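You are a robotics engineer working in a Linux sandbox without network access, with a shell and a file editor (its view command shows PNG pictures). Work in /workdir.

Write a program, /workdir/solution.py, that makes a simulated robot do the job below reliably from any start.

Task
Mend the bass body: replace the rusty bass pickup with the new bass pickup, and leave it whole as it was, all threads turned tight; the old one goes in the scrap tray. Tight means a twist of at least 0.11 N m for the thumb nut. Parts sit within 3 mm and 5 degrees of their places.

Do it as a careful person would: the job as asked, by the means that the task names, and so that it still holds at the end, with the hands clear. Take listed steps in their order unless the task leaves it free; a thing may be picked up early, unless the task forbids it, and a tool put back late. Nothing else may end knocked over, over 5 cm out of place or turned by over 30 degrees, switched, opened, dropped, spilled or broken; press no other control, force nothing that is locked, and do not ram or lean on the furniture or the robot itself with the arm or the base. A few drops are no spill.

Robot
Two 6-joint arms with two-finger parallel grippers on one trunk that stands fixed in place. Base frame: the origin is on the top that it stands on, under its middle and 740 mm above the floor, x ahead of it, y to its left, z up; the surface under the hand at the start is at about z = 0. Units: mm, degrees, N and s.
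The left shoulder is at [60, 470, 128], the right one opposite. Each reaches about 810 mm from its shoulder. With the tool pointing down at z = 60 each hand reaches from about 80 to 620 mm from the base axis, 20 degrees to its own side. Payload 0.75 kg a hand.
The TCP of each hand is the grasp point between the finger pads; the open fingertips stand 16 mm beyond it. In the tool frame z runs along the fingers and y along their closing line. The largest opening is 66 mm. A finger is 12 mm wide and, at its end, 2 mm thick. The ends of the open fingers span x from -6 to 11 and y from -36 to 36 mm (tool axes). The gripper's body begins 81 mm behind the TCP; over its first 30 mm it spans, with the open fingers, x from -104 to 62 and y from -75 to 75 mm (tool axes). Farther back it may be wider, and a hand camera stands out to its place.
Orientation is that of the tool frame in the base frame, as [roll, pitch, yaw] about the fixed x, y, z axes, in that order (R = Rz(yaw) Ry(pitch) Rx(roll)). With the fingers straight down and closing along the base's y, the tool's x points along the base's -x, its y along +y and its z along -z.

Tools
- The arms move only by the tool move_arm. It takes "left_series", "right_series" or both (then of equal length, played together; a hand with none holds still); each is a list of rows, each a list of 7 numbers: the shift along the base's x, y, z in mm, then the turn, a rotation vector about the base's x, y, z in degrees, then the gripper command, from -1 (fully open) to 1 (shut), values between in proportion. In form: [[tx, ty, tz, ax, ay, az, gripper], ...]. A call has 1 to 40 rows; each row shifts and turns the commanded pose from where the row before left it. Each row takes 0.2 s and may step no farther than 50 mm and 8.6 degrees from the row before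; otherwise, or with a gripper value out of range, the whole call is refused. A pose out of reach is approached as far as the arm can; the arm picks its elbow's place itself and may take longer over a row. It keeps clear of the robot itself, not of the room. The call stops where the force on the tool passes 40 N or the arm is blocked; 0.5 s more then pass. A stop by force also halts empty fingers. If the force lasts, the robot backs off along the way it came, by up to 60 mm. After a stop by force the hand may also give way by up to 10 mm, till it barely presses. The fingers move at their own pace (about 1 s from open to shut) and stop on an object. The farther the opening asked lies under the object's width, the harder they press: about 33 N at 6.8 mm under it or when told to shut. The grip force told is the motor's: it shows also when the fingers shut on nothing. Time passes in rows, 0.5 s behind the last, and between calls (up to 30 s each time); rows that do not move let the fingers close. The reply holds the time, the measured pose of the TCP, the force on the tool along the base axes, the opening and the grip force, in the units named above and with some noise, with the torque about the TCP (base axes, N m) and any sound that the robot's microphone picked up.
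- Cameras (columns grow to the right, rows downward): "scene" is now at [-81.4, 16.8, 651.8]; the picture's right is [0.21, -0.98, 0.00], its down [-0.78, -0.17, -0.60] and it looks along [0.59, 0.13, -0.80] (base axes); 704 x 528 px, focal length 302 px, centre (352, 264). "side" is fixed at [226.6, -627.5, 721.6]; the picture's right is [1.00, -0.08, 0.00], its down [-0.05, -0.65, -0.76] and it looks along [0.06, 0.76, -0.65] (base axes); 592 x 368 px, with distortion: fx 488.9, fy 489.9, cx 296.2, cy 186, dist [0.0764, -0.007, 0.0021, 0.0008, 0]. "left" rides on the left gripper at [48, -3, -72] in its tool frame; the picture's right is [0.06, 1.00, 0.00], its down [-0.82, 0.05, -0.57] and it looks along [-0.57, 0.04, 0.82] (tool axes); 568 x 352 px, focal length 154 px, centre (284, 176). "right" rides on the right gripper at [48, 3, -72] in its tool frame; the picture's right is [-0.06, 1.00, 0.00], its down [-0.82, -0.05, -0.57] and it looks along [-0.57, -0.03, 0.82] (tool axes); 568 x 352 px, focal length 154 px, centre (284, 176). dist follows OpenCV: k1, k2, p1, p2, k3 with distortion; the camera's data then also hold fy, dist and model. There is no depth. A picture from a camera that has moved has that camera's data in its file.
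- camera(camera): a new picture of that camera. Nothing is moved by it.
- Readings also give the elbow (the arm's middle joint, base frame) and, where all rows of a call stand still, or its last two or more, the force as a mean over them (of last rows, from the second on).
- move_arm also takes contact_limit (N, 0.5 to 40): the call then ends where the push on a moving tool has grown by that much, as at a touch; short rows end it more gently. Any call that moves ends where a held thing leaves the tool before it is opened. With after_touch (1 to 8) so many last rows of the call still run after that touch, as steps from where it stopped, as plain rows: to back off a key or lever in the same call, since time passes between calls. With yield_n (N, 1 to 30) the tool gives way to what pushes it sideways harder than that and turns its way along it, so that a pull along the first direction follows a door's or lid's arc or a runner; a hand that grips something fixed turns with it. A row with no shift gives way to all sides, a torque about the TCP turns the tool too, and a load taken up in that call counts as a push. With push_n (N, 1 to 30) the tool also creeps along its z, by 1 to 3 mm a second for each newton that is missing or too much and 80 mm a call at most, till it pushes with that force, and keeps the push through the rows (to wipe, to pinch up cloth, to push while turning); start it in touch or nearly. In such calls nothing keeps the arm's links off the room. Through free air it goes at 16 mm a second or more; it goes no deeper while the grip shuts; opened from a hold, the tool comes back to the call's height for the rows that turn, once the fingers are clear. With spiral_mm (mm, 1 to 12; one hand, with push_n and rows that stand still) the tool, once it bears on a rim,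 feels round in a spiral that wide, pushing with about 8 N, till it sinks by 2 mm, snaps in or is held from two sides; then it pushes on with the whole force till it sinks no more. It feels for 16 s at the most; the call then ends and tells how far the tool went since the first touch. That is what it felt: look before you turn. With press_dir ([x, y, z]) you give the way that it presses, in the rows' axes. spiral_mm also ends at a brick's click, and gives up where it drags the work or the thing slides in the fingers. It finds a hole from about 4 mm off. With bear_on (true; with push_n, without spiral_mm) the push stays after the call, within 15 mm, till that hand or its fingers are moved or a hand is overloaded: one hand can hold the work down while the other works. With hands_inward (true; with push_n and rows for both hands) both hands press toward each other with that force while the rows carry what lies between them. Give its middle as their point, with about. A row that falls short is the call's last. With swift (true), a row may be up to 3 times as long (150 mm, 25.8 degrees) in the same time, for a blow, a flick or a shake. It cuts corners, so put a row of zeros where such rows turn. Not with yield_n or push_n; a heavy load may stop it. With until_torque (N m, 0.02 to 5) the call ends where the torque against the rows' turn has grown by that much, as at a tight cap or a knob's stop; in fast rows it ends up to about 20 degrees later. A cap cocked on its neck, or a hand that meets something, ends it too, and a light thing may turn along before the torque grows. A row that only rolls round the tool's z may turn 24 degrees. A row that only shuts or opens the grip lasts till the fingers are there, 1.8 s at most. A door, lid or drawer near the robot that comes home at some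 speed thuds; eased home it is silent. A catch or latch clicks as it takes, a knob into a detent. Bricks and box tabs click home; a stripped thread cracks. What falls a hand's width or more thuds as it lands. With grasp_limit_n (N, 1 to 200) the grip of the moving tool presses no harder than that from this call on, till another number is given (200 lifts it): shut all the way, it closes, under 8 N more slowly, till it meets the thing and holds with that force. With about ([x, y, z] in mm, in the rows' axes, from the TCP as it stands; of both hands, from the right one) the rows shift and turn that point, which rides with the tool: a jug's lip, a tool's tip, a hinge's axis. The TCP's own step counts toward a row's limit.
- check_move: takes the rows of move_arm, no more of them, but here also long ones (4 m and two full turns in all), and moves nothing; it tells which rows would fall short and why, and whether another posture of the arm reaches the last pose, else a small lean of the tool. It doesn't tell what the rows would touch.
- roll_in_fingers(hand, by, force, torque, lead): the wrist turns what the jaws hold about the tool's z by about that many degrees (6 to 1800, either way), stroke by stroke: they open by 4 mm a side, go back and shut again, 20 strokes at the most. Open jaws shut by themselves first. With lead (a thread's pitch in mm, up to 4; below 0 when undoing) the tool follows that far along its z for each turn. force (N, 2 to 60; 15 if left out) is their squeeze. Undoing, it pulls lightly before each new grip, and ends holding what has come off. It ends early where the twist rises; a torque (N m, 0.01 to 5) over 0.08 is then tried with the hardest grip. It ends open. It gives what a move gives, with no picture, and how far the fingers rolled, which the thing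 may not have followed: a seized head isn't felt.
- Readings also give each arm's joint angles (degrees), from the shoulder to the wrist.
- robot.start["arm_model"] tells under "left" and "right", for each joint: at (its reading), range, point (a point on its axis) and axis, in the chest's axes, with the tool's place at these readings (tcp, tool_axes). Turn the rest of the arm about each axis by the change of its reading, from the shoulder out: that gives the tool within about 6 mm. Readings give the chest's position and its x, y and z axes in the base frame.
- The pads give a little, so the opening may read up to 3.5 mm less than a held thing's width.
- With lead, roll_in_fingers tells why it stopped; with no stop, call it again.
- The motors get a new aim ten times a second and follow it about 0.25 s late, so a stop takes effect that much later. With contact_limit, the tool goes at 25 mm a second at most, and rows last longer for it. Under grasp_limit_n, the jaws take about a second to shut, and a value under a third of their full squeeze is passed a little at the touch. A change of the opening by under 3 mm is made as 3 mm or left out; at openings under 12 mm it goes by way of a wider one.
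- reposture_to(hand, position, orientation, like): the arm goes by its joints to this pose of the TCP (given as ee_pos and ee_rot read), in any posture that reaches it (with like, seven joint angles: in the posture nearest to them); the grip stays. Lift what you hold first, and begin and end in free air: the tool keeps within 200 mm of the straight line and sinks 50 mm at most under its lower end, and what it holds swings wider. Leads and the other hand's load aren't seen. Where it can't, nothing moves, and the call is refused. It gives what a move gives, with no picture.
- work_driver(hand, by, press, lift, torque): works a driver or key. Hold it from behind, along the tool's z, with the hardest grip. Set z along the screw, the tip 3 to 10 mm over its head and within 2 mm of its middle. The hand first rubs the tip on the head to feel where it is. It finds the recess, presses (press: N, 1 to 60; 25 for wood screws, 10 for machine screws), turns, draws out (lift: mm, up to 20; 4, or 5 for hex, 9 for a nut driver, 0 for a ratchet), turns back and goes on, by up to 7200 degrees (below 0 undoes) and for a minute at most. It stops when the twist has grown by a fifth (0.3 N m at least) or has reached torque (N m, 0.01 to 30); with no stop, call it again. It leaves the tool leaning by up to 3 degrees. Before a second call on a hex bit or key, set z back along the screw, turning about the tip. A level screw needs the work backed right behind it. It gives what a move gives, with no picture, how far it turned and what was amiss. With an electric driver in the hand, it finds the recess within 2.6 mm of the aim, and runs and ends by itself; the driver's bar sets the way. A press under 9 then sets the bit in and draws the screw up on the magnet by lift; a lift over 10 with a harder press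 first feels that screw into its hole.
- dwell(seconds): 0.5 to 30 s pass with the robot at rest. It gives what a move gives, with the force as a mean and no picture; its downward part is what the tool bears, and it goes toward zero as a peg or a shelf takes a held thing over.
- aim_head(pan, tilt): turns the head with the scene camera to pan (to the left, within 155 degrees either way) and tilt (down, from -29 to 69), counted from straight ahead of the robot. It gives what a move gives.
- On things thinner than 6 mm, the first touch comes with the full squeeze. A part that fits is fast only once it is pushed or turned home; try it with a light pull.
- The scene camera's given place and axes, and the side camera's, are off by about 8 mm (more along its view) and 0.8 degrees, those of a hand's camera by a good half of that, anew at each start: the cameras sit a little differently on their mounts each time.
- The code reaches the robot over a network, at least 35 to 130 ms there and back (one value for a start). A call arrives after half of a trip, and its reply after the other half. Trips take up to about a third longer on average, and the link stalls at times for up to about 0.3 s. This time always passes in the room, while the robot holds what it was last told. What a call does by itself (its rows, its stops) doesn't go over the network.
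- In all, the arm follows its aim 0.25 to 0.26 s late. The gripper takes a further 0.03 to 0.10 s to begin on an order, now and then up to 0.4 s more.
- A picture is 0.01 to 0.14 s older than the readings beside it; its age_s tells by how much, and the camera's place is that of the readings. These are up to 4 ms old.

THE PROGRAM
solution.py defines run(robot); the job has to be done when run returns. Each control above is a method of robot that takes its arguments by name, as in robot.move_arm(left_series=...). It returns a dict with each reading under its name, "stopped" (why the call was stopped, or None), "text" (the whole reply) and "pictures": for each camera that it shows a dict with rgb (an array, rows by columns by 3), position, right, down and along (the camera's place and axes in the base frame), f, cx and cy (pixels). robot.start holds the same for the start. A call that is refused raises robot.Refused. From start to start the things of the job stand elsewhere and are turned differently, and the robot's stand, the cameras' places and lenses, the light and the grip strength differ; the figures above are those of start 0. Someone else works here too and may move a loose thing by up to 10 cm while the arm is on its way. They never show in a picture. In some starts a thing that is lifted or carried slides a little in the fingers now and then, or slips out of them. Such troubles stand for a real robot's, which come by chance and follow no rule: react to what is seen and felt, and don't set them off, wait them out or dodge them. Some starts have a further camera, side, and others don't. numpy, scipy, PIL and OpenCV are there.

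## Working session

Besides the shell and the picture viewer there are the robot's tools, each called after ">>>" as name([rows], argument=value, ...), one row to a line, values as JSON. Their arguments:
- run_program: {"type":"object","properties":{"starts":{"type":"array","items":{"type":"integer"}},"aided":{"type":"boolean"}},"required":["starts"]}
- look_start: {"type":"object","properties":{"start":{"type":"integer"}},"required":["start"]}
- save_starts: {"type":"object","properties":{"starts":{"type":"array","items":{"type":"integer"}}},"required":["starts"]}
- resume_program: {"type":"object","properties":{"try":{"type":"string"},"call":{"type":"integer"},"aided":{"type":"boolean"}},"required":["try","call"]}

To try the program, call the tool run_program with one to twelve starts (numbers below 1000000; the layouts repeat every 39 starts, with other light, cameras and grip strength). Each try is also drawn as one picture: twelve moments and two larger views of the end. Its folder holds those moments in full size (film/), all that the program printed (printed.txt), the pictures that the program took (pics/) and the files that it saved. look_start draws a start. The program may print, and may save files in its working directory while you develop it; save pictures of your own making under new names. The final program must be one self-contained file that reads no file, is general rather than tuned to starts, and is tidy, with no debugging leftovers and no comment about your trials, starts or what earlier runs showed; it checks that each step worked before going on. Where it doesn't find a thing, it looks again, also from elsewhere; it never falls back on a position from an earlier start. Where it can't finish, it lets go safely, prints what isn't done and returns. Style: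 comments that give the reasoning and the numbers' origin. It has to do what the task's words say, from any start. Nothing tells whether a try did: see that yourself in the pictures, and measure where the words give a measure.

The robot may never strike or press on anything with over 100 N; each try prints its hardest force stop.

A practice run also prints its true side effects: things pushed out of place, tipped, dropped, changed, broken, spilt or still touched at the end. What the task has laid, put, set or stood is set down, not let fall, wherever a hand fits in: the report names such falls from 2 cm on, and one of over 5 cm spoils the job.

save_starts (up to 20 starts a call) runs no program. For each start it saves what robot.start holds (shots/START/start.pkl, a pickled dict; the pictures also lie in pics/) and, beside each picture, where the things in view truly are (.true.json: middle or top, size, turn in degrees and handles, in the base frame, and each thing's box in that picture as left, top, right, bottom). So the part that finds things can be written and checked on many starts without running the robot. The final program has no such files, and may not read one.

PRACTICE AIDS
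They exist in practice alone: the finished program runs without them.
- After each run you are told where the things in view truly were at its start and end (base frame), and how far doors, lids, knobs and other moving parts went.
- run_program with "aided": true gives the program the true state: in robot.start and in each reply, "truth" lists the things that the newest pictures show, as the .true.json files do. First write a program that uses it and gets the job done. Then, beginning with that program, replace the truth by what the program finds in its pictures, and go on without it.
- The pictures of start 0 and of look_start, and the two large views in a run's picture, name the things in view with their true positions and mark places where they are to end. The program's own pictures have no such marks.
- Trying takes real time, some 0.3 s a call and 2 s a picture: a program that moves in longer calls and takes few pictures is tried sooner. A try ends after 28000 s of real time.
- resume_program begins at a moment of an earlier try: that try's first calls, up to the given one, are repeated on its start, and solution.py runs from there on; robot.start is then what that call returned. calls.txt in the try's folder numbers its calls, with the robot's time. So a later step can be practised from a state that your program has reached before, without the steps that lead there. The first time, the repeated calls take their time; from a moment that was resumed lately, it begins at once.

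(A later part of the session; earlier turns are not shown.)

```bash
cd /workdir && cat src/10_geom.py src/20_parts.py src/30_vision.py
```

```text
import itertools

import cv2
import numpy as np
from scipy.interpolate import CubicSpline
from scipy.spatial.transform import Rotation as Rot

inv, norm = np.linalg.inv, np.linalg.norm


class Trouble(Exception):
    """A step could not be done; the message says which."""


# --------------------------------------------------------------------------
# Poses: 4 x 4 matrices, in mm and degrees
# --------------------------------------------------------------------------

def twist(x):
    """The pose that shifts by x[:3] and turns by the rotation vector x[3:]."""
    T = np.eye(4)
    T[:3, :3] = cv2.Rodrigues(np.radians(np.asarray(x[3:6], float)))[0]
    T[:3, 3] = x[:3]
    return T


def at(x=0.0, y=0.0, z=0.0, yaw=0.0):
    return twist([x, y, z, 0, 0, yaw])


def apart(A, B):
    """The shift and turn, in base axes, that take pose B to pose A."""
    turn = Rot.from_matrix(A[:3, :3] @ B[:3, :3].T).as_rotvec(degrees=True)
    return np.r_[A[:3, 3] - B[:3, 3], turn]


def nudged(T, x):
    """Pose T shifted, and turned about its own origin, in base axes."""
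    N = twist([0, 0, 0, *x[3:]]) @ T
    N[:3, 3] = T[:3, 3] + x[:3]
    return N


def carry(T, points):
    return np.asarray(points, float) @ T[:3, :3].T + T[:3, 3]


def yaw_of(T):
    return np.degrees(np.arctan2(T[1, 0], T[0, 0]))


def lean_of(T):
    return np.degrees(np.arccos(min(1.0, abs(T[2, 2]))))


def wrap(angle, period=360.0):
    return (angle + period / 2) % period - period / 2


def unit(v):
    return v / (norm(v, axis=-1, keepdims=True) + 1e-12)


DOWN = np.diag([-1.0, 1.0, -1.0, 1.0])   # fingers down, closing along y, camera toward -x


# --------------------------------------------------------------------------
# Shapes whose outlines are looked for in the pictures
# --------------------------------------------------------------------------

def rect(x, y, dx, dy):
    return np.array([[-1, -1], [1, -1], [1, 1], [-1, 1]]) * [dx / 2, dy / 2] + [x, y]


def ring(x, y, r, n=24, first=0.0):
    a = np.radians(first) + np.arange(n) * 2 * np.pi / n
    return np.c_[x + r * np.cos(a), y + r * np.sin(a)]


def curve(points, n):
    """A smooth closed curve through the points, as n corners."""
    p = np.reshape(points, (-1, 2))
    p = np.vstack([p, p[:1]])
    return CubicSpline(np.linspace(0, 1, len(p)), p, bc_type="periodic")(np.arange(n) / n)


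class Prism:
    """An anticlockwise polygon drawn up from z0 to z1 and grown by `rounded` all round.

    `step` is the mix of red, green and blue that rises across its outline going outward
    (zeros: any change). Without `foot`, the lower edge is hidden or too dim to be used.
    """

    def __init__(self, corners, z0, z1, step, rounded=0.0, foot=True, hides=True, spacing=3.0):
        self.corners = np.asarray(corners, float)
        self.z0, self.z1, self.step = z0, z1, step
        self.rounded, self.foot, self.hides, self.spacing = rounded, foot, hides, spacing
        self.sides = np.roll(self.corners, -1, 0) - self.corners
        count = np.maximum(1, np.round(norm(self.sides, axis=1) / spacing)).astype(int)
        self.side_of = np.repeat(np.arange(len(count)), count)
        share = np.concatenate([(np.arange(n) + 0.5) / n for n in count])
        self.marks = self.corners[self.side_of] + share[:, None] * self.sides[self.side_of]
        # The distance from the polygon, in cells of half a millimetre.
        self.origin = self.corners.min(0) - 20
        cells = np.round((self.corners - self.origin) * 2).astype(np.int32)
        plan = np.ones(cells.max(0)[::-1] + 40, np.uint8)
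        cv2.fillPoly(plan, [cells], 0)
        self.plan = cv2.distanceTransform(plan, cv2.DIST_L2, 5) / 2

    def outline(self, eye):
        """Points and tangents of the outline as seen from `eye`, which is above the prism."""
        to_eye = eye[:2] - self.corners
        facing = self.sides[:, 1] * to_eye[:, 0] - self.sides[:, 0] * to_eye[:, 1] > 0
        low = facing[self.side_of]
        keep = ~low | self.foot
        points = [np.c_[self.marks, np.where(low, self.z0, self.z1)][keep]]
        tangents = [np.c_[unit(self.sides)[self.side_of], np.zeros(len(low))][keep]]
        n = int((self.z1 - self.z0) / self.spacing)
        for i in np.flatnonzero(facing != np.roll(facing, 1)) if n else ():
            z = self.z0 + (np.arange(n) + 0.5) / n * (self.z1 - self.z0)
            points.append(np.c_[np.tile(self.corners[i], (n, 1)), z])
            tangents.append(np.tile([0, 0, -1.0 if facing[i] else 1.0], (n, 1)))
        points, tangents = np.vstack(points), np.vstack(tangents)
        return points + self.rounded * unit(np.cross(tangents, eye - points)), tangents

    def covers(self, eye, points, margin=1.5):
        """Which points lie behind this prism, or nearly so, as seen from `eye`."""
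        hidden = np.zeros(len(points), bool)
        way = eye - points
        for z in np.linspace(self.z0, self.z1 + self.rounded, 2 + int((self.z1 - self.z0) / 3)):
            t = (z - points[:, 2]) / np.maximum(way[:, 2], 1e-3)
            hit = points[:, :2] + t[:, None] * way[:, :2]
            near = pick(self.plan, (hit - self.origin) * 2) < self.rounded + margin
            hidden |= near & (z > points[:, 2] + 0.5) & (t < 1)
        return hidden


def pick(image, uv):
    """The image's values at the pixels nearest to uv."""
    col = np.clip(np.round(uv[..., 0]), 0, image.shape[1] - 1).astype(int)
    row = np.clip(np.round(uv[..., 1]), 0, image.shape[0] - 1).astype(int)
    return image[row, col]


# --------------------------------------------------------------------------
# The parts. Their sizes are measured on hand-camera pictures from many sides.
# The body's frame lies on the table, midway between the pickups, y toward the
# bridge. Every other part's frame lies in the middle of its underside.
# --------------------------------------------------------------------------

DARK, BRIGHT, ANY = [1 / 3] * 3, [-1 / 3] * 3, [0, 0, 0]
TEAL, ON_TEAL, BRASS, RED = [0.8, -0.8, 0], [-1, 0, 0], [-0.3, 0, 1], [-0.5, 1, 0]

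BODY_TOP, CAVITY_FLOOR, GUARD_THICK = 40.0, 28.0, 2.5
GUARD_TOP = BODY_TOP + GUARD_THICK
CAVITIES = [(0, 40), (0, -40)]
STUDS = [(68.1, 81.1), (-72.0, -77.2)]
SHAFT = (-82.1, 73.0)
REST = (66.1, -3.0)             # the thumb rest on the pickguard, its only handle

BODY_LINE = [
    -42.3, 174.4, -68.0, 165.7, -92.1, 153.2, -112.1, 135.9, -123.9, 112.6, -126.1, 85.6,
    -124.1, 59.6, -117.1, 34.5, -107.4, 12.4, -102.4, -6.4, -101.2, -27.5, -102.6, -53.4,
    -106.1, -76.6, -109.1, -94.1, -106.4, -108.0, -99.6, -119.2, -89.4, -126.3, -73.9, -120.8,
    -55.5, -118.1, -38.8, -122.0, -20.9, -119.0, 0.9, -123.5, 24.4, -125.6, 43.4, -129.3,
    57.3, -136.2, 70.0, -146.3, 83.1, -156.4, 90.9, -162.8, 94.3, -163.6, 102.2, -158.8,
    107.8, -149.1, 111.2, -133.1, 109.0, -111.4, 105.1, -89.5, 98.7, -67.7, 92.3, -43.3,
    92.5, -15.3, 98.1, 13.6, 106.7, 40.7, 118.0, 63.7, 126.0, 85.3, 126.4, 109.2,
    120.0, 132.9, 109.3, 150.2, 95.8, 161.4, 77.7, 169.4, 53.8, 174.5, 29.7, 177.6,
    8.7, 179.0, -15.3, 178.5]
GUARD_LINE = [
    -106.6, 56.2, -103.9, 42.8, -101.2, 29.3, -97.6, 16.2, -93.4, 3.1, -90.1, -10.4,
    -89.1, -24.3, -90.1, -38.1, -91.4, -51.8, -91.4, -65.4, -90.3, -79.0, -87.3, -92.3,
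    -77.0, -101.5, -63.3, -102.8, -49.8, -101.8, -37.0, -96.9, -23.6, -94.3, -9.9, -94.5,
    3.9, -94.3, 17.6, -94.5, 31.1, -95.8, 39.2, -106.8, 50.4, -115.3, 63.3, -120.6,
    77.2, -117.9, 84.0, -104.7, 86.0, -91.0, 86.8, -77.2, 85.8, -63.5, 83.5, -49.9,
    81.4, -36.4, 80.6, -22.8, 81.2, -9.2, 82.5, 4.2, 84.0, 17.6, 85.2, 31.2,
    86.4, 44.9, 88.2, 58.5, 88.3, 72.3, 84.1, 85.1, 75.2, 94.0, 63.9, 99.7,
    50.6, 101.7, 36.8, 100.6, 23.4, 97.8, 9.9, 95.3, -3.6, 94.6, -16.9, 95.9,
    -30.2, 98.2, -43.8, 100.5, -57.6, 101.4, -70.9, 100.0, -83.7, 96.3, -95.6, 90.1,
    -103.8, 81.5, -107.5, 69.7]


def dot(x, y, r, z, step):
    return Prism(ring(x, y, r, 10), z, z, step, hides=False)


BODY = [Prism(curve(BODY_LINE, 200), 5.8, 34.4, TEAL, rounded=5.6, spacing=9),
        Prism(rect(0, 142.4, 71.7, 50), 41.5, 42.1, ON_TEAL),                   # bridge plate
        Prism(rect(0, 165, 72, 6), 42, 55, None),                               # its back wall
        Prism(rect(0, 134, 68, 12), 42, 51, None),                              # its saddles
        Prism(ring(-88.1, 127.0, 7.7, 6), 42, 42, ON_TEAL),                     # jack
        dot(-88.1, 127.0, 2.9, 42, DARK)]
GUARD = [Prism(curve(GUARD_LINE, 224), GUARD_THICK, GUARD_THICK, ON_TEAL, spacing=9),
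         Prism(rect(*REST, 11, 54.7), 3.4, 16.4, DARK)]
COVER = Prism(rect(0, 0, 70.2, 30.2), 2, 23.8, DARK, rounded=2, foot=False)
FLANGE = Prism(rect(0, 0, 92, 34), 0, 11, DARK)
POLES = [dot(x, 0, 4.85, 26.9, BRIGHT) for x in (-27, -9, 9, 27)]
NUT = [Prism(ring(0, 0, 9.55), 0.3, 10.5, BRASS), dot(0, 0, 2.5, 11, [0.5, 0.5, 0])]
KNOB = [Prism(ring(0, 0, 10.5), 0.4, 18.4, ANY)]
TRAY = [Prism(rect(0, 0, 108, 128), 1, 24, RED, spacing=6)]

# Straight edges of one finger in the tool frame, y counted from the jaw's face;
# the other finger is its mirror image. The last figure is the number of marks.
FINGER_EDGES = [
    (18.52, 24.40, -35.32, 8.69, 2.82, 14.34, 16), (4.95, -0.14, 15.96, -1.74, -0.22, 15.59, 6),
    (-2.34, 0.07, 13.59, -25.03, 6.33, -49.11, 16), (6.87, 5.14, -28.67, 9.39, 6.16, -41.05, 6),
    (9.67, 6.18, -42.96, 16.88, 7.14, -50.70, 6), (15.18, 7.55, -55.65, 4.17, 7.45, -55.64, 6)]
FINGER_SHADE = [(6.5, 0, 16.5), (-3.4, 0, 16), (-26, 6.6, -52), (-26, 8, -70), (22, 60, -62),
                (23, 60, -42), (23, 30, -42), (18.5, 24.4, -35.3)]
TIP = 16.0                      # the fingertips beyond the TCP
WIDEST = 66.0


class Thing:
    """A part, with its pose in the frame of what bears it: the table (None), a part or an arm."""

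    def __init__(self, name, prisms, width=0.0, height=0.0):
        self.name, self.prisms, self.width, self.height = name, prisms, width, height
        self.on, self.local = None, np.eye(4)

    @property
    def pose(self):
        return self.local if self.on is None else self.on.pose @ self.local

    def put(self, pose, on):
        self.on, self.local = on, pose if on is None else inv(on.pose) @ pose


# --------------------------------------------------------------------------
# Seeing: outlines of known shapes are fitted to the edges in a picture
# --------------------------------------------------------------------------

class Picture:
    def __init__(self, data):
        self.rgb = np.asarray(data["rgb"], np.float32)
        self.f, self.centre = data["f"], np.array([data["cx"], data["cy"]]) - 0.5
        self.pose = at(*data["position"])
        axes = np.array([data["right"], data["down"], data["along"]]).T
        self.pose[:3, :3] = Rot.from_matrix(axes).as_matrix()
        self.masked = np.zeros(self.rgb.shape[:2], np.uint8)

    def project(self, points):
        p = carry(inv(self.pose), points)
        return p[..., :2] / np.maximum(p[..., 2:], 0.5) * self.f + self.centre

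    def shows(self, uv):
        size = np.array(self.masked.shape[::-1])
        return (uv > 3).all(-1) & (uv < size - 4).all(-1) & (pick(self.masked, uv) == 0)

    def marks(self, points, tangents):
        """Where outline points fall in the picture, and which way is outward there."""
        uv = self.project(points)
        along = unit(self.project(points + 0.05 * tangents) - uv)
        return uv, along[..., ::-1] * [-1, 1]

    def edges(self, uv, outward, steps, reach):
        """How far outward of each mark its edge lies (px), and how strong that edge is."""
        s = np.arange(-reach - 1.5, reach + 1.51, 0.5)
        profile = 0
        for aside in (-1, 0, 1):
            grid = (uv + aside * outward[:, ::-1] * [1, -1])[:, None] + s[:, None] * outward[:, None]
            profile = profile + cv2.remap(self.rgb, grid.astype(np.float32), None, cv2.INTER_CUBIC,
                                          borderMode=cv2.BORDER_REPLICATE) / 3
        slope = (profile[:, 4:] + profile[:, 3:-1] - profile[:, 1:-3] - profile[:, :-4]) / 2
        rise = rises(slope, steps[:, None])
        before, here, after, s = rise[:, :-2], rise[:, 1:-1], rise[:, 2:], s[3:-3]
        merit = np.sqrt(np.maximum(here, 0)) * ((here >= before) & (here > after))
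        best = np.arange(len(uv)), (merit * np.exp(-0.5 * (s / reach) ** 2)).argmax(1)
        a, b, c, found = before[best], here[best], after[best], merit[best] > 0
        return s[best[1]] + found * 0.25 * (a - c) / np.minimum(a - 2 * b + c, -1e-6), b * found

    def fit(self, outline, pivot, sigma, reaches):
        """The motion of an outline about `pivot` that lays it on the picture's edges.

        `outline(motion)` gives the points, tangents and steps in view after a motion; `sigma` says
        how far each of the six parts of the motion may be expected to go. Returns the motion and,
        for each mark, whether it then lies on an edge.
        """
        x, hits, back = np.zeros(6), np.zeros(0, bool), inv(pivot)
        stiff = 1 / np.maximum(sigma, 1e-3) ** 2
        for reach in reaches:
            motion = pivot @ twist(x) @ back
            points, tangents, steps = outline(motion)
            if len(points) < 6:
                return motion, np.zeros(0, bool)
            uv, outward = self.marks(points, tangents)
            offset, strength = self.edges(uv, outward, steps, reach)
            local = carry(back @ inv(motion), points)
            # Grain makes edges of up to some 6 levels; from 25 on an edge is sure.
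            trust = np.clip((strength - 6) / 19, 0, 1)

            def miss(x):
                return ((self.project(carry(pivot @ twist(x), local)) - uv) * outward).sum(1) - offset

            slopes = np.array([(miss(x + 0.01 * e) - miss(x)) * 100 for e in np.eye(6)]).T
            for scale in np.array([0.8, 0.5, 0.3, 0.25]) * reach:
                r = miss(x)
                w = trust / (1 + (r / scale) ** 2) ** 2 / (0.15 * reach) ** 2
                x = x - np.linalg.solve(slopes.T * w @ slopes + np.diag(stiff),
                                        slopes.T @ (w * r) + stiff * x)
            hits = (np.abs(miss(x)) < 0.9) & (strength > 9)
        return pivot @ twist(x) @ back, hits

    def outline(self, things, others, motion):
        """The marks of `things` after `motion` that neither they nor `others` hide."""
        solids = [(t, p, motion @ t.pose) for t in things for p in t.prisms]
        screens = solids + [(t, p, t.pose) for t in others if t not in things for p in t.prisms]
        screens = [(t, p, inv(T)) for t, p, T in screens if p.hides]
        eye, found = self.pose[:3, 3], []
        for thing, prism, T in solids:
            if prism.step is None:
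                continue
            points, tangents = prism.outline(carry(inv(T), eye))
            points, tangents = carry(T, points), tangents @ T[:3, :3].T
            seen = self.shows(self.project(points))
            for owner, screen, back in screens:
                if screen is not prism and seen.any() and not (owner is thing.on and screen.rounded):
                    seen &= ~screen.covers(carry(back, eye), carry(back, points))
            found.append(np.c_[points, tangents, np.tile(prism.step, (len(seen), 1))][seen])
        return np.hsplit(np.vstack(found), 3)

    def fit_things(self, things, others, pivot, sigma, reaches):
        return self.fit(lambda motion: self.outline(things, others, motion), pivot, sigma, reaches)

    def merits(self, points, tangents, steps, blur):
        """A rough measure of how well each of many sets of marks lies on edges."""
        soft = cv2.GaussianBlur(self.rgb, (0, 0), blur)
        uv, outward = self.marks(points, tangents)
        rise = rises(pick(soft, uv + 1.5 * blur * outward) - pick(soft, uv - 1.5 * blur * outward), steps)
        return (np.clip(rise, -50, 50) * self.shows(uv)).mean(-1)


def rises(change, steps):
    return np.where(np.any(steps, -1), (change * steps).sum(-1), np.sqrt((change ** 2).mean(-1)))


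def share(hits):
    return hits.mean() if len(hits) else 0.0


def find_mount(picture, tool, gap):
    """Where a hand's camera sits in the tool frame, by the fingers in its picture; None if unsure.

    The mount is off by up to a centimetre, which is several times the play of the parts.
    """
    points, tangents = [], []
    for side, (*ends, n) in itertools.product((1, -1), FINGER_EDGES):
        a, b = (np.reshape(ends, (2, 3)) + [0, gap / 2, 0]) * [1, side, 1]
        points.append(np.linspace(a, b, n))
        tangents.append(np.tile(unit(b - a) * side, (n, 1)))
    points, tangents = carry(tool, np.vstack(points)), np.vstack(tangents) @ tool[:3, :3].T
    steps, shift = np.tile(DARK, (len(points), 1)), np.zeros(3)
    for pitch, n, blur in ((2.5, 6, 4.0), (1.0, 3, 2.0), (0.4, 2, 1.0)):
        shifts = shift + pitch * np.array(list(itertools.product(range(-n, n + 1), repeat=3)))
        shift = shifts[picture.merits(points + shifts[:, None], tangents, steps, blur).argmax()]
    # A black shape looks 0.3 px thinner than it is, as the brightness scale isn't linear.
    to_eye = picture.pose[:3, 3] - points - shift
    points = points + shift + (0.3 / picture.f * (to_eye @ picture.pose[:3, 2])[:, None]
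                               * unit(np.cross(tangents, to_eye)))
    motion, hits = picture.fit(lambda M: (carry(M, points), tangents @ M[:3, :3].T, steps),
                               picture.pose, [3, 3, 3, 0.4, 0.4, 0.4], (4, 3, 2, 2))
    return inv(motion @ at(*shift) @ tool) @ picture.pose if share(hits) > 0.8 else None
```

```bash
cd /workdir && cat src/40_arm.py src/50_cell.py
```

```text
# --------------------------------------------------------------------------
# An arm: what it reads, where it truly is, and how to bring it somewhere
# --------------------------------------------------------------------------

JOINTS = [0, 1, 3, 4, 5, 6]     # the third of the seven listed joints doesn't move
# Measured by stepping the arm to and fro, in degrees from shoulder to wrist: how far a joint's
# aim must lead before friction lets it go. Each joint also wanders by about WANDER.
STICK = np.array([0.15, 0.7, 0.2, 0.05, 0.08, 0.1])
WANDER = 0.2
GIVE = np.array([0.2, 0.12, 0.23, 0.8, 0.8, 1.0])   # degrees a joint yields to 1 N m
SHOULDER, ELBOW, ROLL = 1, 2, 5


class Arm:
    def __init__(self, job, name):
        self.job, self.name = job, name
        start = job.robot.start
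        model, chest = start["arm_model"][name], at(*start["chest position"])
        chest[:3, :3] = np.transpose(start["chest axes"])
        self.q0, self.limits = np.array(model["at"])[JOINTS], np.array(model["range"])[JOINTS]
        self.points = carry(chest, np.array(model["point"])[JOINTS])
        self.axes = unit(np.array(model["axis"])[JOINTS] @ chest[:3, :3].T)
        tool = at(*model["tcp"])
        tool[:3, :3] = Rot.from_matrix(np.transpose(model["tool_axes"])).as_matrix()
        self.tool0 = chest @ tool
        self.shoulder = self.points[1]
        self.offsets = np.zeros(6)      # true joint angles minus read ones
        self.rest_error = np.zeros(6)   # what the last picture showed beyond these offsets
        self.sag = np.zeros(6)          # a joint's aim minus its angle, friction aside
        self.side = np.zeros(6)         # the way that each joint last went
        self.opening, self.mount, self.adrift = WIDEST, None, False
        self.take(start)
        self.aim = DOWN.copy()          # the commanded pose, which the rows step on from
        self.aim[:3, 3] = self.read[:3, 3]

    def forward(self, q):
        """The tool's pose at these joint angles, and its change per degree of each joint."""
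        T, axes, points = np.eye(4), [], []
        for axis, point, angle in zip(self.axes, self.points, q - self.q0):
            axes.append(T[:3, :3] @ axis)
            points.append(carry(T, point))
            turn = twist([0, 0, 0, *(axis * angle)])
            turn[:3, 3] = point - turn[:3, :3] @ point
            T = T @ turn
        T = T @ self.tool0
        return T, np.vstack([np.radians(np.cross(axes, T[:3, 3] - points)).T, np.transpose(axes)])

    def inverse(self, pose, q):
        for _ in range(40):
            T, slopes = self.forward(q)
            step = np.linalg.solve(slopes.T @ slopes + 1e-3 * np.eye(6), slopes.T @ apart(pose, T))
            q = q + step / max(1.0, np.abs(step).max() / 15)
            q[:ROLL] = np.clip(q[:ROLL], *self.limits[:ROLL].T)
            if np.abs(step).max() < 1e-3:
                break
        q[ROLL] = wrap(q[ROLL])
        return q

    def take(self, reply):
        """Take in the readings of a reply."""
        self.read = at(*reply[self.name + "_ee_pos"])
        self.read[:3, :3] = Rot.from_euler("xyz", reply[self.name + "_ee_rot"], degrees=True).as_matrix()
        # The pose is read more finely than the joint angles are.
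        self.q = self.inverse(self.read, np.array(reply[self.name + "_joint angles"])[JOINTS])
        self.gap = reply[self.name + "_finger_gap"]
        self.force = np.array(reply[self.name + "_ft_force"])
        self.torque = reply[self.name + "_wrist_torque"][2]
        self.reckon()

    def reckon(self):
        self.modelled, self.slopes = self.forward(self.q + self.offsets)
        self.pose = nudged(self.modelled, self.rest_error)

    def joints_for(self, target):
        """The joint readings at which the tool truly is at `target`."""
        return self.inverse(nudged(target, -self.rest_error), self.q + self.offsets) - self.offsets

    def reaches(self, target):
        """A nearly straight arm can't correct its height, so 22 degrees of elbow are kept."""
        q = self.joints_for(target)
        miss = apart(nudged(self.forward(q + self.offsets)[0], self.rest_error), target)
        return norm(miss) < 0.5 and q[ELBOW] > 22 and abs(q[ROLL]) < 170

    def leaned(self, target):
        """`target`, with the fingers leaning outward about their tips as far as the reach needs."""
        outward = unit((target[:3, 3] - self.shoulder) * [1, 1, 0])
        for lean in range(0, 46, 3):
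            pose = nudged(target @ at(z=TIP), np.r_[0, 0, 0, lean * np.cross(outward, [0, 0, 1])]) @ at(z=-TIP)
            if self.reaches(pose):
                return pose
        return target

    def play(self, path, **options):
        """Play a row for each aim in `path`, at the present opening; returns why it stopped, if it did."""
        grip = float(np.clip(1 - 2 * self.opening / WIDEST, -1, 1))
        for first in range(0, len(path), 40):
            aims = [self.aim] + path[first:first + 40]
            rows = [[*map(float, apart(b, a)), grip] for a, b in zip(aims, aims[1:])]
            reply = self.job.call("move_arm", **{self.name + "_series": rows}, **options)
            self.aim = self.read if "commanded pose is now" in reply["text"] else aims[-1]
            if reply["stopped"]:
                return reply["stopped"]
        return None

    def line(self, start, end, pace):
        """Aims along a straight line, `pace` mm apart, with the wrist kept off its roll stops."""
        roll = self.inverse(end, self.q)[ROLL] - self.inverse(start, self.q)[ROLL]
        roll *= np.sign(self.slopes[3:, ROLL] @ self.pose[:3, 2])
        way = apart(end @ at(yaw=-roll), start)
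        turn = norm(way[3:] + roll * start[:3, 2])
        n = int(max(norm(way[:3]) / pace, turn / min(7.5, pace / 2))) + 1
        return [nudged(start, way * s) @ at(yaw=roll * s) for s in np.arange(1, n + 1) / n]

    def move(self, q, side, pace, **options):
        """Bring the joints to the readings q, each coming from its `side`, and learn their sag."""
        aim = self.forward(q + self.sag + STICK * side)[0]
        stopped = self.play(self.line(self.aim, aim, pace) + [aim] * 2, **options)
        self.side = side
        if self.adrift and not stopped:
            self.aim, self.adrift = self.reckoned_aim(), False
        elif not stopped:
            # Only half of a miss is taken up, since the other half is as likely the wander.
            self.sag = np.clip(self.sag + 0.5 * (q - self.q), -3, 3)
        return stopped

    def go(self, target, pace=25.0, **options):
        if not self.reaches(target):
            raise Trouble(f"the {self.name} arm doesn't reach {target[:3, 3].round()}")
        q = self.joints_for(target)
        return self.move(q, np.where(np.abs(q - self.q) > WANDER, np.sign(q - self.q), self.side), pace, **options)

    def rise(self, height, pace=8.0):
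        return self.go(self.leaned(nudged(self.pose, [0, 0, height, 0, 0, 0])), pace)

    def shift(self, way, pace=5.0, **options):
        """Shift the aim alone, for pushing and pulling."""
        aim = nudged(self.aim, np.r_[way, 0, 0, 0])
        return self.play(self.line(self.aim, aim, pace) + [aim] * 2, **options)

    def push(self, force, rows=3, **options):
        """Let the robot press down with this force. It moves the aim by an unknown way."""
        self.adrift = True
        stopped = self.play([self.aim] * rows, push_n=force, press_dir=[0, 0, -1], **options)
        self.side = np.sign(np.linalg.solve(self.slopes, [0, 0, -1, 0, 0, 0]).round(2))
        if not stopped:
            self.aim = nudged(self.reckoned_aim(), [0, 0, -0.6 * force, 0, 0, 0])
        return stopped

    def reckoned_aim(self):
        """Where the aim must lie, if nothing touches the tool."""
        aim = self.aim.copy()
        aim[:3, 3] = self.forward(self.q + self.sag + STICK * self.side)[0][:3, 3]
        return aim

    def lean_on(self, steps, rows=4, **options):
        """Add `steps` to the joints' aims."""
        aim = self.forward(self.inverse(self.aim, self.q) + steps)[0]
        way = apart(aim, self.aim)
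        return self.play([nudged(self.aim, way * s / rows) for s in range(1, rows + 1)] + [aim] * 2, **options)

    def dip(self, depth, **options):
        """Lower the tool (raise it, below 0) by the shoulder alone, which keeps it steadiest sideways."""
        steps, way = np.zeros(6), np.sign(depth)
        steps[SHOULDER] = -depth / self.slopes[2, SHOULDER] + STICK[SHOULDER] * (way - self.side[SHOULDER])
        self.side[SHOULDER] = way
        return self.lean_on(steps, **options)

    def press(self, force, **options):
        """Press down by so many more newtons (pull, below 0), with no push to the side."""
        return self.lean_on(-force * GIVE * np.degrees(self.slopes[2]) / 1000, **options)

    @property
    def wound(self):
        """The wrist's roll, counted anticlockwise as seen from above (the arms are mirror images)."""
        return self.q[ROLL] * np.sign(self.slopes[5, ROLL])

    def roll(self, by, pace=22.0, **options):
        """Turn the wrist alone, anticlockwise as seen from above."""
        n = int(abs(by) / pace) + 1
        path = [self.aim @ at(yaw=-by * s) for s in np.arange(1, n + 1) / n]
        return self.play(path + path[-1:], **options)

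    def miss(self, target, about=TIP):
        return apart(target @ at(z=about), self.pose @ at(z=about))

    def settle(self, target, sideways=1.0, upward=1.5, lean=2.0, turn=1.5, about=TIP):
        """Edge the tool to within these bounds of `target`, taken at `about` mm along the fingers.

        The shoulder sticks the most, so it is left where it is, at the cost of a little lean.
        """
        for _ in range(12):
            error = self.miss(target, about)
            if norm(error[:2]) < sideways and abs(error[2]) < upward and norm(error[3:5]) < lean and abs(error[5]) < turn:
                return True
            slopes = self.slopes.copy()
            slopes[:3] += np.radians(np.cross(slopes[3:].T, self.pose[:3, 2] * about)).T
            weight = 1 / np.array([sideways, sideways, upward, lean, lean, turn])
            free = np.arange(6) != SHOULDER
            step = np.zeros(6)
            step[free] = np.linalg.lstsq(slopes[:, free] * weight[:, None], error * weight, rcond=None)[0]
            if np.abs((error - slopes @ step) * weight).max() > 0.7:
                step = np.linalg.solve(slopes, error)
            side = np.where(np.abs(step) > 0.04, np.sign(step), self.side) * (step != 0)
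            if self.move(self.q + step, side, 4):
                break
        return False

    def jaws(self, opening, **options):
        rows = 3 + int(abs(self.gap - opening) / 12)    # 66 mm take a second, and start late
        self.opening = opening
        return self.play([self.aim] * rows, **options)

    def picture(self):
        picture = self.job.picture(self.name)
        picture.pose = self.pose @ self.mount
        for side in (1, -1):
            shade = (np.array(FINGER_SHADE) + [0, self.gap / 2, 0]) * [1, side, 1]
            cv2.fillPoly(picture.masked, [picture.project(carry(self.pose, shade)).round().astype(np.int32)], 1)
        picture.masked = cv2.dilate(picture.masked, np.ones((5, 5), np.uint8))
        return picture


class Cell:
    def __init__(self, robot):
        self.robot = robot
        self.arms = [Arm(self, "left"), Arm(self, "right")]
        self.body = Thing("bass body", BODY)
        self.things = [self.body]
        self.doubt = np.diag(np.r_[[1.2, 1, 1.5, 3, 2, 4] * 2, 10, 10, 1] ** 2.0)

    def call(self, control, **arguments):
        self.reply = getattr(self.robot, control)(**arguments)
        for arm in self.arms:
            arm.take(self.reply)
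        return self.reply

    def picture(self, camera):
        return Picture(self.robot.camera(camera=camera)["pictures"][camera])

    def bass(self):
        return [t for t in self.things if self.body in (t, t.on)]

    def look(self, arm, rough=False):
        picture = arm.picture()
        tries = [([3, 3, 3, 1, 1, 1], (6, 4, 2, 2)), ([8, 8, 8, 4, 4, 4], (20, 14, 9, 6, 4, 2, 2))]
        for sigma, reaches in tries[rough:]:
            motion, hits = picture.fit_things(self.bass(), self.things, arm.pose, sigma, reaches)
            self.hits = hits
            if share(hits) > 0.6 and hits.sum() > 60:
                self.learn(arm, inv(motion) @ arm.pose)
                break
        picture.pose = arm.pose @ arm.mount
        return picture

    def learn(self, arm, seen):
        on_body, first = inv(self.body.pose) @ seen, 6 * self.arms.index(arm)
        x, y = seen[:2, 3] - self.body.pose[:2, 3]
        H = np.zeros((6, 15))
        H[:, first:first + 6] = arm.slopes
        H[[0, 1, 0, 1, 5], [12, 13, 14, 14, 14]] = -1, -1, y, -x, -1
        self.doubt += np.diag(np.r_[[0.02] * 12, 0.3, 0.3, 0.1] ** 2)
        gain = self.doubt @ H.T @ inv(H @ self.doubt @ H.T + np.diag([1.5, 1.5, 2, 0.5, 0.5, 0.3]) ** 2)
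        change = gain @ apart(seen, arm.modelled)
        self.doubt -= gain @ H @ self.doubt
        self.body.local = nudged(self.body.pose, [*change[12:14], 0, 0, 0, change[14]])
        for each, part in zip(self.arms, (change[:6], change[6:12])):
            each.offsets += part
            each.reckon()
        arm.rest_error = apart(self.body.pose @ on_body, arm.modelled)
        arm.reckon()
```

```bash
cd /workdir && cat dev/setup0.py dev/lib.py dev/e8.py; cat pv.py p.sh
```

```text
def setup(robot):
    j = Cell(robot); b = j.body; b.local = at(335, -30)
    def mk(n, p, T):
        t = Thing(n, p); t.on = b; t.local = T; j.things.append(t); return t
    j.guard = mk('guard', GUARD, at(z=40)); j.old = mk('old', [COVER], at(0, 40, 28)); j.good = mk('good', [COVER] + POLES, at(0, -40, 28))
    j.nuts = [mk(f'nut{i}', NUT, at(*s, 42.5)) for i, s in enumerate(STUDS)]; j.knob = mk('knob', KNOB, at(*SHAFT, 42.5))
    return j
def hand(j, xy, ztip, yaw): return j.body.pose @ at(*xy, ztip + TIP, yaw) @ DOWN
def run(robot):
    j = setup(robot)
    try: exp(j, *j.arms)
    finally: finish(j)
def grab(j, A, xy, top, low, yaw, tol=1.0):
    A.go(hand(j, xy, top + 12, yaw), 12); j.look(A)
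    A.go(hand(j, xy, low + 1, yaw), 5); j.look(A); A.settle(hand(j, xy, low, yaw), tol, 1.5)
def lay(j, A, t, spot, high):
    T = lambda z: j.body.pose @ at(*spot[:2], z, yaw_of(inv(j.body.pose) @ t.pose)) @ inv(t.local)
    A.go(T(high), 6); j.look(A); A.go(T(spot[2] + 4), 5); j.look(A); A.settle(T(spot[2] + 3), 1.5, 1.5)
    A.dip(4); j.look(A); print('bottom', t.pose[2, 3]); t.put(t.pose, j.body); A.jaws(32); A.rise(50); j.look(A); truth('thumb', 'knob')
def yaw_for(j, A, w): return yaw_of(inv(j.body.pose) @ A.pose @ DOWN) + w - A.wound
def away(A): A.go(at(250, A.shoulder[1] * .6, 200, 0) @ DOWN)
def knob_off(j, L, R):
    away(R); L.opening = 38; R.opening = 0
    L.go(hand(j, SHAFT, 120, 0)); j.look(L, True)
    hold = lambda z: j.body.pose @ at(-62, -35, z) @ twist([0, 0, 0, 30, 0, 0]) @ DOWN @ at(z=-TIP)
    R.go(hold(110)); j.look(R, True); R.go(hold(50), 8); j.look(R)
    R.dip(8); R.press(20); j.look(R)
    grab(j, L, SHAFT, 63, 48, 0)
    L.jaws(0); j.look(L); j.knob.put(j.knob.pose, L)
    for i in range(8):
        L.shift([0, 0, 4])
        if 'pop' in j.reply['text']: break
    L.go(hand(j, SHAFT, 72, 0), 5); j.look(L); truth('body', 'knob')
    R.press(-20); R.go(hold(110), 10); away(R)
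    lay(j, L, j.knob, (-60, 138, 40), 64)
def nut_off(j, A, i, spot):
    A.opening = 32; nut = j.nuts[i]
    A.go(hand(j, STUDS[i], 100, 0)); j.look(A); yaw = yaw_for(j, A, -162); z = 47
    A.roll(-162 - A.wound)
    for k in range(9):
        grab(j, A, STUDS[i], 54, z, yaw)
        A.jaws(0); z0 = A.pose[2, 3]; nut.put(nut.pose, A); A.press(-6); A.roll(324)
        for _ in range(3):
            if A.force[2] < -6 or A.pose[2, 3] > z0 + 3: break
            A.press(-3)
        print('rose', A.pose[2, 3] - z0)
        if A.pose[2, 3] > z0 + 2.5: break
        nut.put(nut.pose, j.body); A.jaws(32); A.rise(14); A.roll(-324); z += .6
    else: raise Trouble('nut')
    A.rise(12, 5); j.look(A); truth('thumb', 'body'); A.roll(-A.wound)
    lay(j, A, nut, spot, 58)
    away(A)
def note(j): return ' | '.join(l for l in j.reply['text'].split('\n') if not l.startswith(SKIP)).replace('; the commanded pose is now the measured one', '').replace('the left tool went since the first touch', '').replace('the right tool went since the first touch', '')[:110]
def grab(j, A, xy, top, low, yaw, tol=1.0):
    A.go(hand(j, xy, top + 12, yaw), 12); j.look(A)
    A.go(hand(j, xy, low + 1, yaw), 5); j.look(A); A.settle(hand(j, xy, low, yaw), tol, 1.5)
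def lay(j, A, t, spot, high):
    T = lambda z: j.body.pose @ at(*spot[:2], z, yaw_of(inv(j.body.pose) @ t.pose)) @ inv(t.local)
    A.go(T(high), 6); j.look(A); A.go(T(spot[2] + 4), 5); j.look(A); A.settle(T(spot[2] + 3), 1.5, 1.5)
    A.dip(4); j.look(A); print('bottom', t.pose[2, 3]); t.put(t.pose, j.body); A.jaws(32); A.rise(50); j.look(A); truth('thumb', 'knob')
def yaw_for(j, A, w): return yaw_of(inv(j.body.pose) @ A.pose @ DOWN) + w - A.wound
def away(A): A.go(at(250, A.shoulder[1] * .6, 200, 0) @ DOWN)
def knob_off(j, L, R):
    away(R); L.opening = 38; R.opening = 0
    L.go(hand(j, SHAFT, 120, 0)); j.look(L, True)
    hold = lambda z: j.body.pose @ at(-62, -35, z) @ twist([0, 0, 0, 30, 0, 0]) @ DOWN @ at(z=-TIP)
    R.go(hold(110)); j.look(R, True); R.go(hold(50), 8); j.look(R)
    R.dip(8); R.press(20); j.look(R)
    grab(j, L, SHAFT, 63, 48, 0)
    L.jaws(0); j.look(L); j.knob.put(j.knob.pose, L)
    for i in range(8):
        L.shift([0, 0, 4])
        if 'pop' in j.reply['text']: break
    L.go(hand(j, SHAFT, 72, 0), 5); j.look(L); truth('body', 'knob')
    R.press(-20); R.go(hold(110), 10); away(R)
    lay(j, L, j.knob, (-60, 138, 40), 64)
def nut_off(j, A, i, spot):
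    A.opening = 32; nut = j.nuts[i]
    A.go(hand(j, STUDS[i], 100, 0)); j.look(A); yaw = yaw_for(j, A, -162); z = 47
    A.roll(-162 - A.wound)
    for k in range(9):
        grab(j, A, STUDS[i], 54, z, yaw)
        A.jaws(0); z0 = A.pose[2, 3]; nut.put(nut.pose, A); A.press(-6); A.roll(324)
        for _ in range(3):
            if A.force[2] < -6 or A.pose[2, 3] > z0 + 3: break
            A.press(-3)
        print('rose', A.pose[2, 3] - z0)
        if A.pose[2, 3] > z0 + 2.5: break
        nut.put(nut.pose, j.body); A.jaws(32); A.rise(14); A.roll(-324); z += .6
    else: raise Trouble('nut')
    A.rise(12, 5); j.look(A); truth('thumb', 'body'); A.roll(-A.wound)
    lay(j, A, nut, spot, 58)
    away(A)
def exp(j, L, R):
    for a in j.arms: a.mount = find_mount(Picture(j.robot.start['pictures'][a.name]), a.read, a.gap)
    knob_off(j, L, R)
    nut_off(j, L, 0, (72, 135, 40)); nut_off(j, R, 1, (0, -130, 28))
    R.opening = 26; R.go(hand(j, REST, 100, 90)); j.look(R); grab(j, R, REST, 58, 45, 90)
    R.jaws(0); j.look(R); j.guard.put(j.guard.pose, R); print('GUARD HELD')
    for k in range(5):
        R.rise(8, 3); j.look(R); truth('pick', 'body')
    j.picture('scene')
import pickle,sys,glob,numpy as np,cv2
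from vis0 import tile
def load(run):
    return pickle.load(open(glob.glob(f'/workdir/runs/{run}*')[0]+'/log.pkl','rb'))
if __name__=='__main__':
    D=load(sys.argv[1]); P={e['n']:e for e in D['log'] if e['control']=='camera'}
    sc=float(sys.argv[3]) if len(sys.argv)>3 else 1.4
    box=eval(sys.argv[4]) if len(sys.argv)>4 else (0,0,9999,9999)
    ims=[]
    for n in eval(sys.argv[2]+','):
        im=cv2.resize(np.ascontiguousarray(P[n]['pic']['rgb'][box[1]:box[3],box[0]:box[2]]),None,fx=sc,fy=sc,interpolation=cv2.INTER_CUBIC)
        cv2.putText(im,str(n),(4,16),0,.6,(255,255,0),2); ims.append(im)
    tile(ims,max(1,min(len(ims),1700//ims[0].shape[1])),'v/a.png')
#!/bin/bash
# p.sh run from to : compact view of printed.txt
f=$(ls -d runs/$1* | head -1)/printed.txt
awk -v a=$2 -v b=$3 '{ if ($1 ~ /^[0-9]+$/) n=$1; if (n>=a && n<=b) print }' $f | sed -E 's/ +/ /g; s/\[ /[/g; s/ \]/]/g; s/-0\. /0 /g; s/\. / /g; s/\.\]/]/g' | cut -c1-${4:-190}
```

```bash
cd /workdir && cat dev/harness.py dev/e10.py dev/e11.py; cat m.py vis0.py; ls runs; sed -n 1,400p runs/013_start0/calls.txt | sed -n '18,30p;128,140p'
```

```text
# ---- DEV HARNESS ----
import traceback, pickle, os, sys, glob
np.set_printoptions(precision=1, suppress=True, linewidth=200)
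class Dev:
    n = 0; log = []; states = {}; truth = None; quiet = False
def tw(T): return np.r_[T[:3, 3], Rot.from_matrix(T[:3, :3]).as_rotvec(degrees=True)]
def tipstr(job, arm):
    T = inv(job.body.pose) @ arm.pose @ at(z=TIP) @ DOWN
    return f"{T[:3, 3]} {np.r_[np.degrees(T[:2, 2]), yaw_of(T)]}"
SKIP = ('left_', 'right_', 'chest', 'head pan', 't:', 'left joints', 'right joints')
_call, _picture, _look = Cell.call, Cell.picture, Cell.look
def snapshot(job):
    ref = lambda o: None if o is None else o.name
    return dict(arms=[{k: v for k, v in vars(a).items() if k != 'job'} for a in job.arms], doubt=job.doubt,
                things=[(t.name, ref(t.on), t.local, t.pose, {k: v for k, v in vars(t).items() if k not in ('prisms', 'on', 'seated')}) for t in job.things])
def dcall(self, control, **a):
    Dev.states[Dev.n] = pickle.dumps(snapshot(self))
    r = _call(self, control, **a); Dev.n += 1
    h = a.get('hand') or ('left' if 'left_series' in a else 'right'); arm = self.arms[h == 'right']
    rows = a.get(h + '_series'); o = {k: (np.round(v, 2).tolist() if not isinstance(v, (str, bool)) else v) for k, v in a.items() if 'series' not in k and k != 'hand'}
    extra = ' | '.join(l for l in r['text'].split('\n') if not l.startswith(SKIP))
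    who = [f.name for f in traceback.extract_stack()[:-1] if f.name not in ('play', 'move', 'lean_on')][-1]
    if not Dev.quiet: print(f"{Dev.n} {h[0].upper()} {who} {o or ''} {tipstr(self, arm)} F{arm.force.round()} M{arm.torque} g{arm.gap} {extra}")
    Dev.log.append(dict(n=Dev.n, control=control, a=a, r={k: v for k, v in r.items() if k != 'pictures'}))
    return r
def dpicture(self, camera):
    Dev.states[Dev.n] = pickle.dumps(snapshot(self))
    r = self.robot.camera(camera=camera); Dev.n += 1; Dev.truth = r.get('truth')
    Dev.log.append(dict(n=Dev.n, control='camera', camera=camera, pic=r['pictures'][camera], truth=Dev.truth))
    return Picture(r['pictures'][camera])
def dlook(self, arm, *a, **k):
    before = inv(self.body.pose) @ arm.pose @ at(z=TIP); p = _look(self, arm, *a, **k)
    print(f"{Dev.n}   look {apart(inv(self.body.pose) @ arm.pose @ at(z=TIP), before)[:3]} {Dev.hits}")
    return p
_ft = Picture.fit_things
def dft(self, things, *a, **k):
    m, h = _ft(self, things, *a, **k)
    if things[0].name == 'bass body': Dev.hits = f'{h.sum()}/{len(h)}'
    return m, h
Picture.fit_things = dft; Dev.hits = ''
Cell.call, Cell.picture, Cell.look = dcall, dpicture, dlook
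def truth(*names):
    for t in Dev.truth or []:
        if any(n in t['name'] for n in names) and 'centre' in t and 'leaflet' not in t['name']: print('     TRUE', t['name'], t['centre'], 'yaw', t['yaw'], 'tilt', t['tilt'], t['foot_top_z'])
def restore(job, run, n):
    s = pickle.loads(pickle.load(open(glob.glob(f'/workdir/runs/{run}*')[0] + '/log.pkl', 'rb'))['states'][n]); Dev.n = n
    for a, d in zip(job.arms, s['arms']): vars(a).update(d); a.take(job.robot.start)
    by = {o.name: o for o in job.arms + job.things}; by[None] = None; job.doubt = s['doubt']
    for name, on, local, _, rest in s['things']: vars(by[name]).update(rest); by[name].on = by[on]
def finish(job):
    Dev.states[Dev.n] = pickle.dumps(snapshot(job))
    pickle.dump(dict(log=Dev.log, states=Dev.states, start=job.robot.start), open('log.pkl', 'wb'))
def exp(j, L, R):
    restore(j, '014', 307); Dev.quiet = True
    t = j.old; t.local = inv(L.pose) @ j.body.pose @ at(-2.6, 41.3, 62, .7)
    T = lambda x, y, z: j.body.pose @ at(x, 40 + y, z) @ inv(t.local)
    where = lambda: tw(inv(j.body.pose) @ t.pose) - [0, 40, 0, 0, 0, 0]
    for x, y in ((0, 0), (0, 0), (1, 0), (0, 1), (-1, 0), (0, -1), (2, 0), (0, 2), (-2, 0), (0, -2), (2, 2), (-2, -2)):
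        L.go(T(x, y, 46), 5); j.look(L); n = Dev.n; ok = L.settle(T(x, y, 43), 1, 1.5, 1.0, .6, 30); a = where(); t0 = j.reply['t']
        L.push(6, spiral_mm=3); print((x, y), Dev.n - n, 'hover', a[[0,1,2,5]], '->', where(), L.force, f"{j.reply['t'] - t0:.0f}s", ' | '.join(l for l in j.reply['text'].split('\n') if not l.startswith(SKIP))); j.look(L)
        L.go(nudged(L.pose, [0, 0, max(8, 50 - t.pose[2, 3]), 0, 0, 0]), 4)
    truth('rusty', 'body')
def exp(j, L, R):
    restore(j, '013', 269); Dev.quiet = True
    t = j.guard
    T = lambda x, y, z, a=0: j.body.pose @ at(x, y, z, a) @ inv(t.local)
    where = lambda: tw(inv(j.body.pose) @ t.pose)
    R.go(T(0, 0, 68), 4)
    L.opening = 66
    for xy, z, yaw in (((-90, 130), 110, -45), ((-120, 60), 90, 0), ((-40, 150), 80, -90)):
        L.go(hand(j, xy, z, yaw)); j.look(L); truth('guard')
    away(L)
    for x, y, a in ((0, 0, 0), (0, 0, 0), (1, 0, 0), (0, 1, 0), (0, 0, 1), (2, 0, 0), (0, 2, 0), (-2, 0, 0), (0, -2, 0), (0, 0, -2)):
        R.go(T(x, y, 63, a), 5); n = Dev.n; ok = R.settle(T(x, y, 60, a), 1, 1.5, .8, .5); a0 = where(); t0 = j.reply['t']
        R.push(3); print((x, y, a), Dev.n - n, 'hover', a0, '->', where(), R.force, f"{j.reply['t'] - t0:.0f}s", note(j))
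        for k in range(2):
            if where()[2] > 42: R.push(5, spiral_mm=3); print('     spiral', where(), R.force, f"{j.reply['t'] - t0:.0f}s", note(j))
        j.picture('right'); truth('guard')
        R.go(nudged(R.pose, [0, 0, max(8, 64 - t.pose[2, 3]), 0, 0, 0]), 4)
    truth('pickup', 'body')
from PIL import Image
import sys
def mont(files,out,cols,scale=1,crop=None):
    ims=[Image.open(f).convert('RGB') for f in files]
    if crop: ims=[i.crop(crop) for i in ims]
    ims=[i.resize((int(i.width*scale),int(i.height*scale)),Image.LANCZOS) for i in ims]
    w=max(i.width for i in ims);h=max(i.height for i in ims)
    M=Image.new('RGB',(w*cols,h*((len(ims)+cols-1)//cols)))
    for k,i in enumerate(ims): M.paste(i,(k%cols*w,k//cols*h))
    M.save(out)
if __name__=='__main__':
    mont([f'shots/{s}/pics/000_scene.png' for s in (1,7,10,17,20,21,25,33,38)],'v/a.png',3,0.9)
    mont([f'shots/0/pics/000_side.png'],'v/b.png',1,4,(240,70,592,368))
import numpy as np, cv2
from scipy.spatial.transform import Rotation as Rot
from kin import pose
def twist(x):
    T=np.eye(4);T[:3,:3]=cv2.Rodrigues(np.radians(np.asarray(x[3:6],float)))[0];T[:3,3]=x[:3];return T
def untwist(T): return np.r_[T[:3,3],Rot.from_matrix(T[:3,:3]).as_rotvec(degrees=True)]
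inv=np.linalg.inv
def app(T,P): return np.asarray(P)@T[:3,:3].T+T[:3,3]
def camT(p):
    T=np.eye(4);T[:3,:3]=Rot.from_matrix(np.array([p['right'],p['down'],p['along']]).T).as_matrix();T[:3,3]=p['position'];return T
def proj(p,Pc): return Pc[...,:2]/np.maximum(Pc[...,2:],1e-3)*p['f']+[p['cx']-.5,p['cy']-.5]
def ray(p,uv):
    uv=np.asarray(uv,float);return np.concatenate([(uv-[p['cx']-.5,p['cy']-.5])/p['f'],np.ones(uv.shape[:-1]+(1,))],-1)
def search(img,uv,n,w,R):
    s=np.arange(-R-1.5,R+1.51,.5);t=n[:,::-1]*[1,-1]
    prof=0
    for k in(-1,0,1):
        g=(uv[:,None]+k*t[:,None]+s[None,:,None]*n[:,None]).astype(np.float32)
        prof=prof+cv2.remap(img,g[...,0],g[...,1],cv2.INTER_CUBIC,borderMode=cv2.BORDER_REPLICATE)/3
    d=(prof[:,4:]+prof[:,3:-1]-prof[:,1:-3]-prof[:,:-4])/2;s=s[2:-2]
    G=np.where((np.abs(w).sum(1)>0)[:,None],np.einsum('nsc,nc->ns',d,w),np.sqrt((d**2).mean(2)))
    pk=(G[:,1:-1]>=G[:,:-2])&(G[:,1:-1]>G[:,2:])
    S=np.where(pk,np.sqrt(np.maximum(G[:,1:-1],0)),0)*np.exp(-.5*(s[1:-1]/R)**2)
    i=S.argmax(1);r=np.arange(len(uv));a,b,c=G[r,i],G[r,i+1],G[r,i+2]
    ok=S[r,i]>0
    off=s[i+1]+np.where(ok,.25*(a-c)/np.minimum(a-2*b+c,-1e-6),0)
    return off,np.where(ok,b,0)
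def draw(rgb,pts,sc=3,cols=None):
    im=cv2.resize(rgb,None,fx=sc,fy=sc,interpolation=cv2.INTER_CUBIC)
    cols=cols or [(255,0,0),(0,255,0),(0,0,255),(255,0,255),(255,255,0)]
    for P,c in zip(pts,cols):
        for u in P:
            if np.abs(u).max()<2000: cv2.circle(im,tuple(np.round(((u+.5)*sc-.5)*16).astype(int)),16,c,-1,cv2.LINE_AA,4)
    return im
def tile(ims,cols,out):
    h=max(i.shape[0] for i in ims);w=max(i.shape[1] for i in ims);M=np.zeros((h*((len(ims)+cols-1)//cols),w*cols,3),np.uint8)
    for k,i in enumerate(ims): M[k//cols*h:k//cols*h+i.shape[0],k%cols*w:k%cols*w+i.shape[1]]=i
    cv2.imwrite(out,M[...,::-1])
003_start0
004_start0
004_start1
004_start2
005_start0
006_start0
006_start2
007_start2
008_start0
009_start0
010_start0
011_start0
012_start0
013_start0
014_start0
015_start0
016_start0
017_start0
18 26.6 s move_arm
19 26.7 s camera
20 27.9 s move_arm
21 29.1 s move_arm
22 31.1 s move_arm
23 31.1 s camera
24 33.0 s move_arm
25 35.7 s move_arm
26 38.5 s move_arm
27 41.9 s move_arm
28 41.9 s camera
29 44.4 s move_arm
30 44.4 s camera
128 202.5 s move_arm
129 204.4 s move_arm
130 206.2 s move_arm
131 209.9 s move_arm
132 211.7 s move_arm
133 213.4 s move_arm
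134 213.5 s camera
135 215.9 s move_arm
136 218.9 s move_arm
137 218.9 s camera
138 221.2 s move_arm
139 221.2 s camera
140 223.1 s move_arm
```

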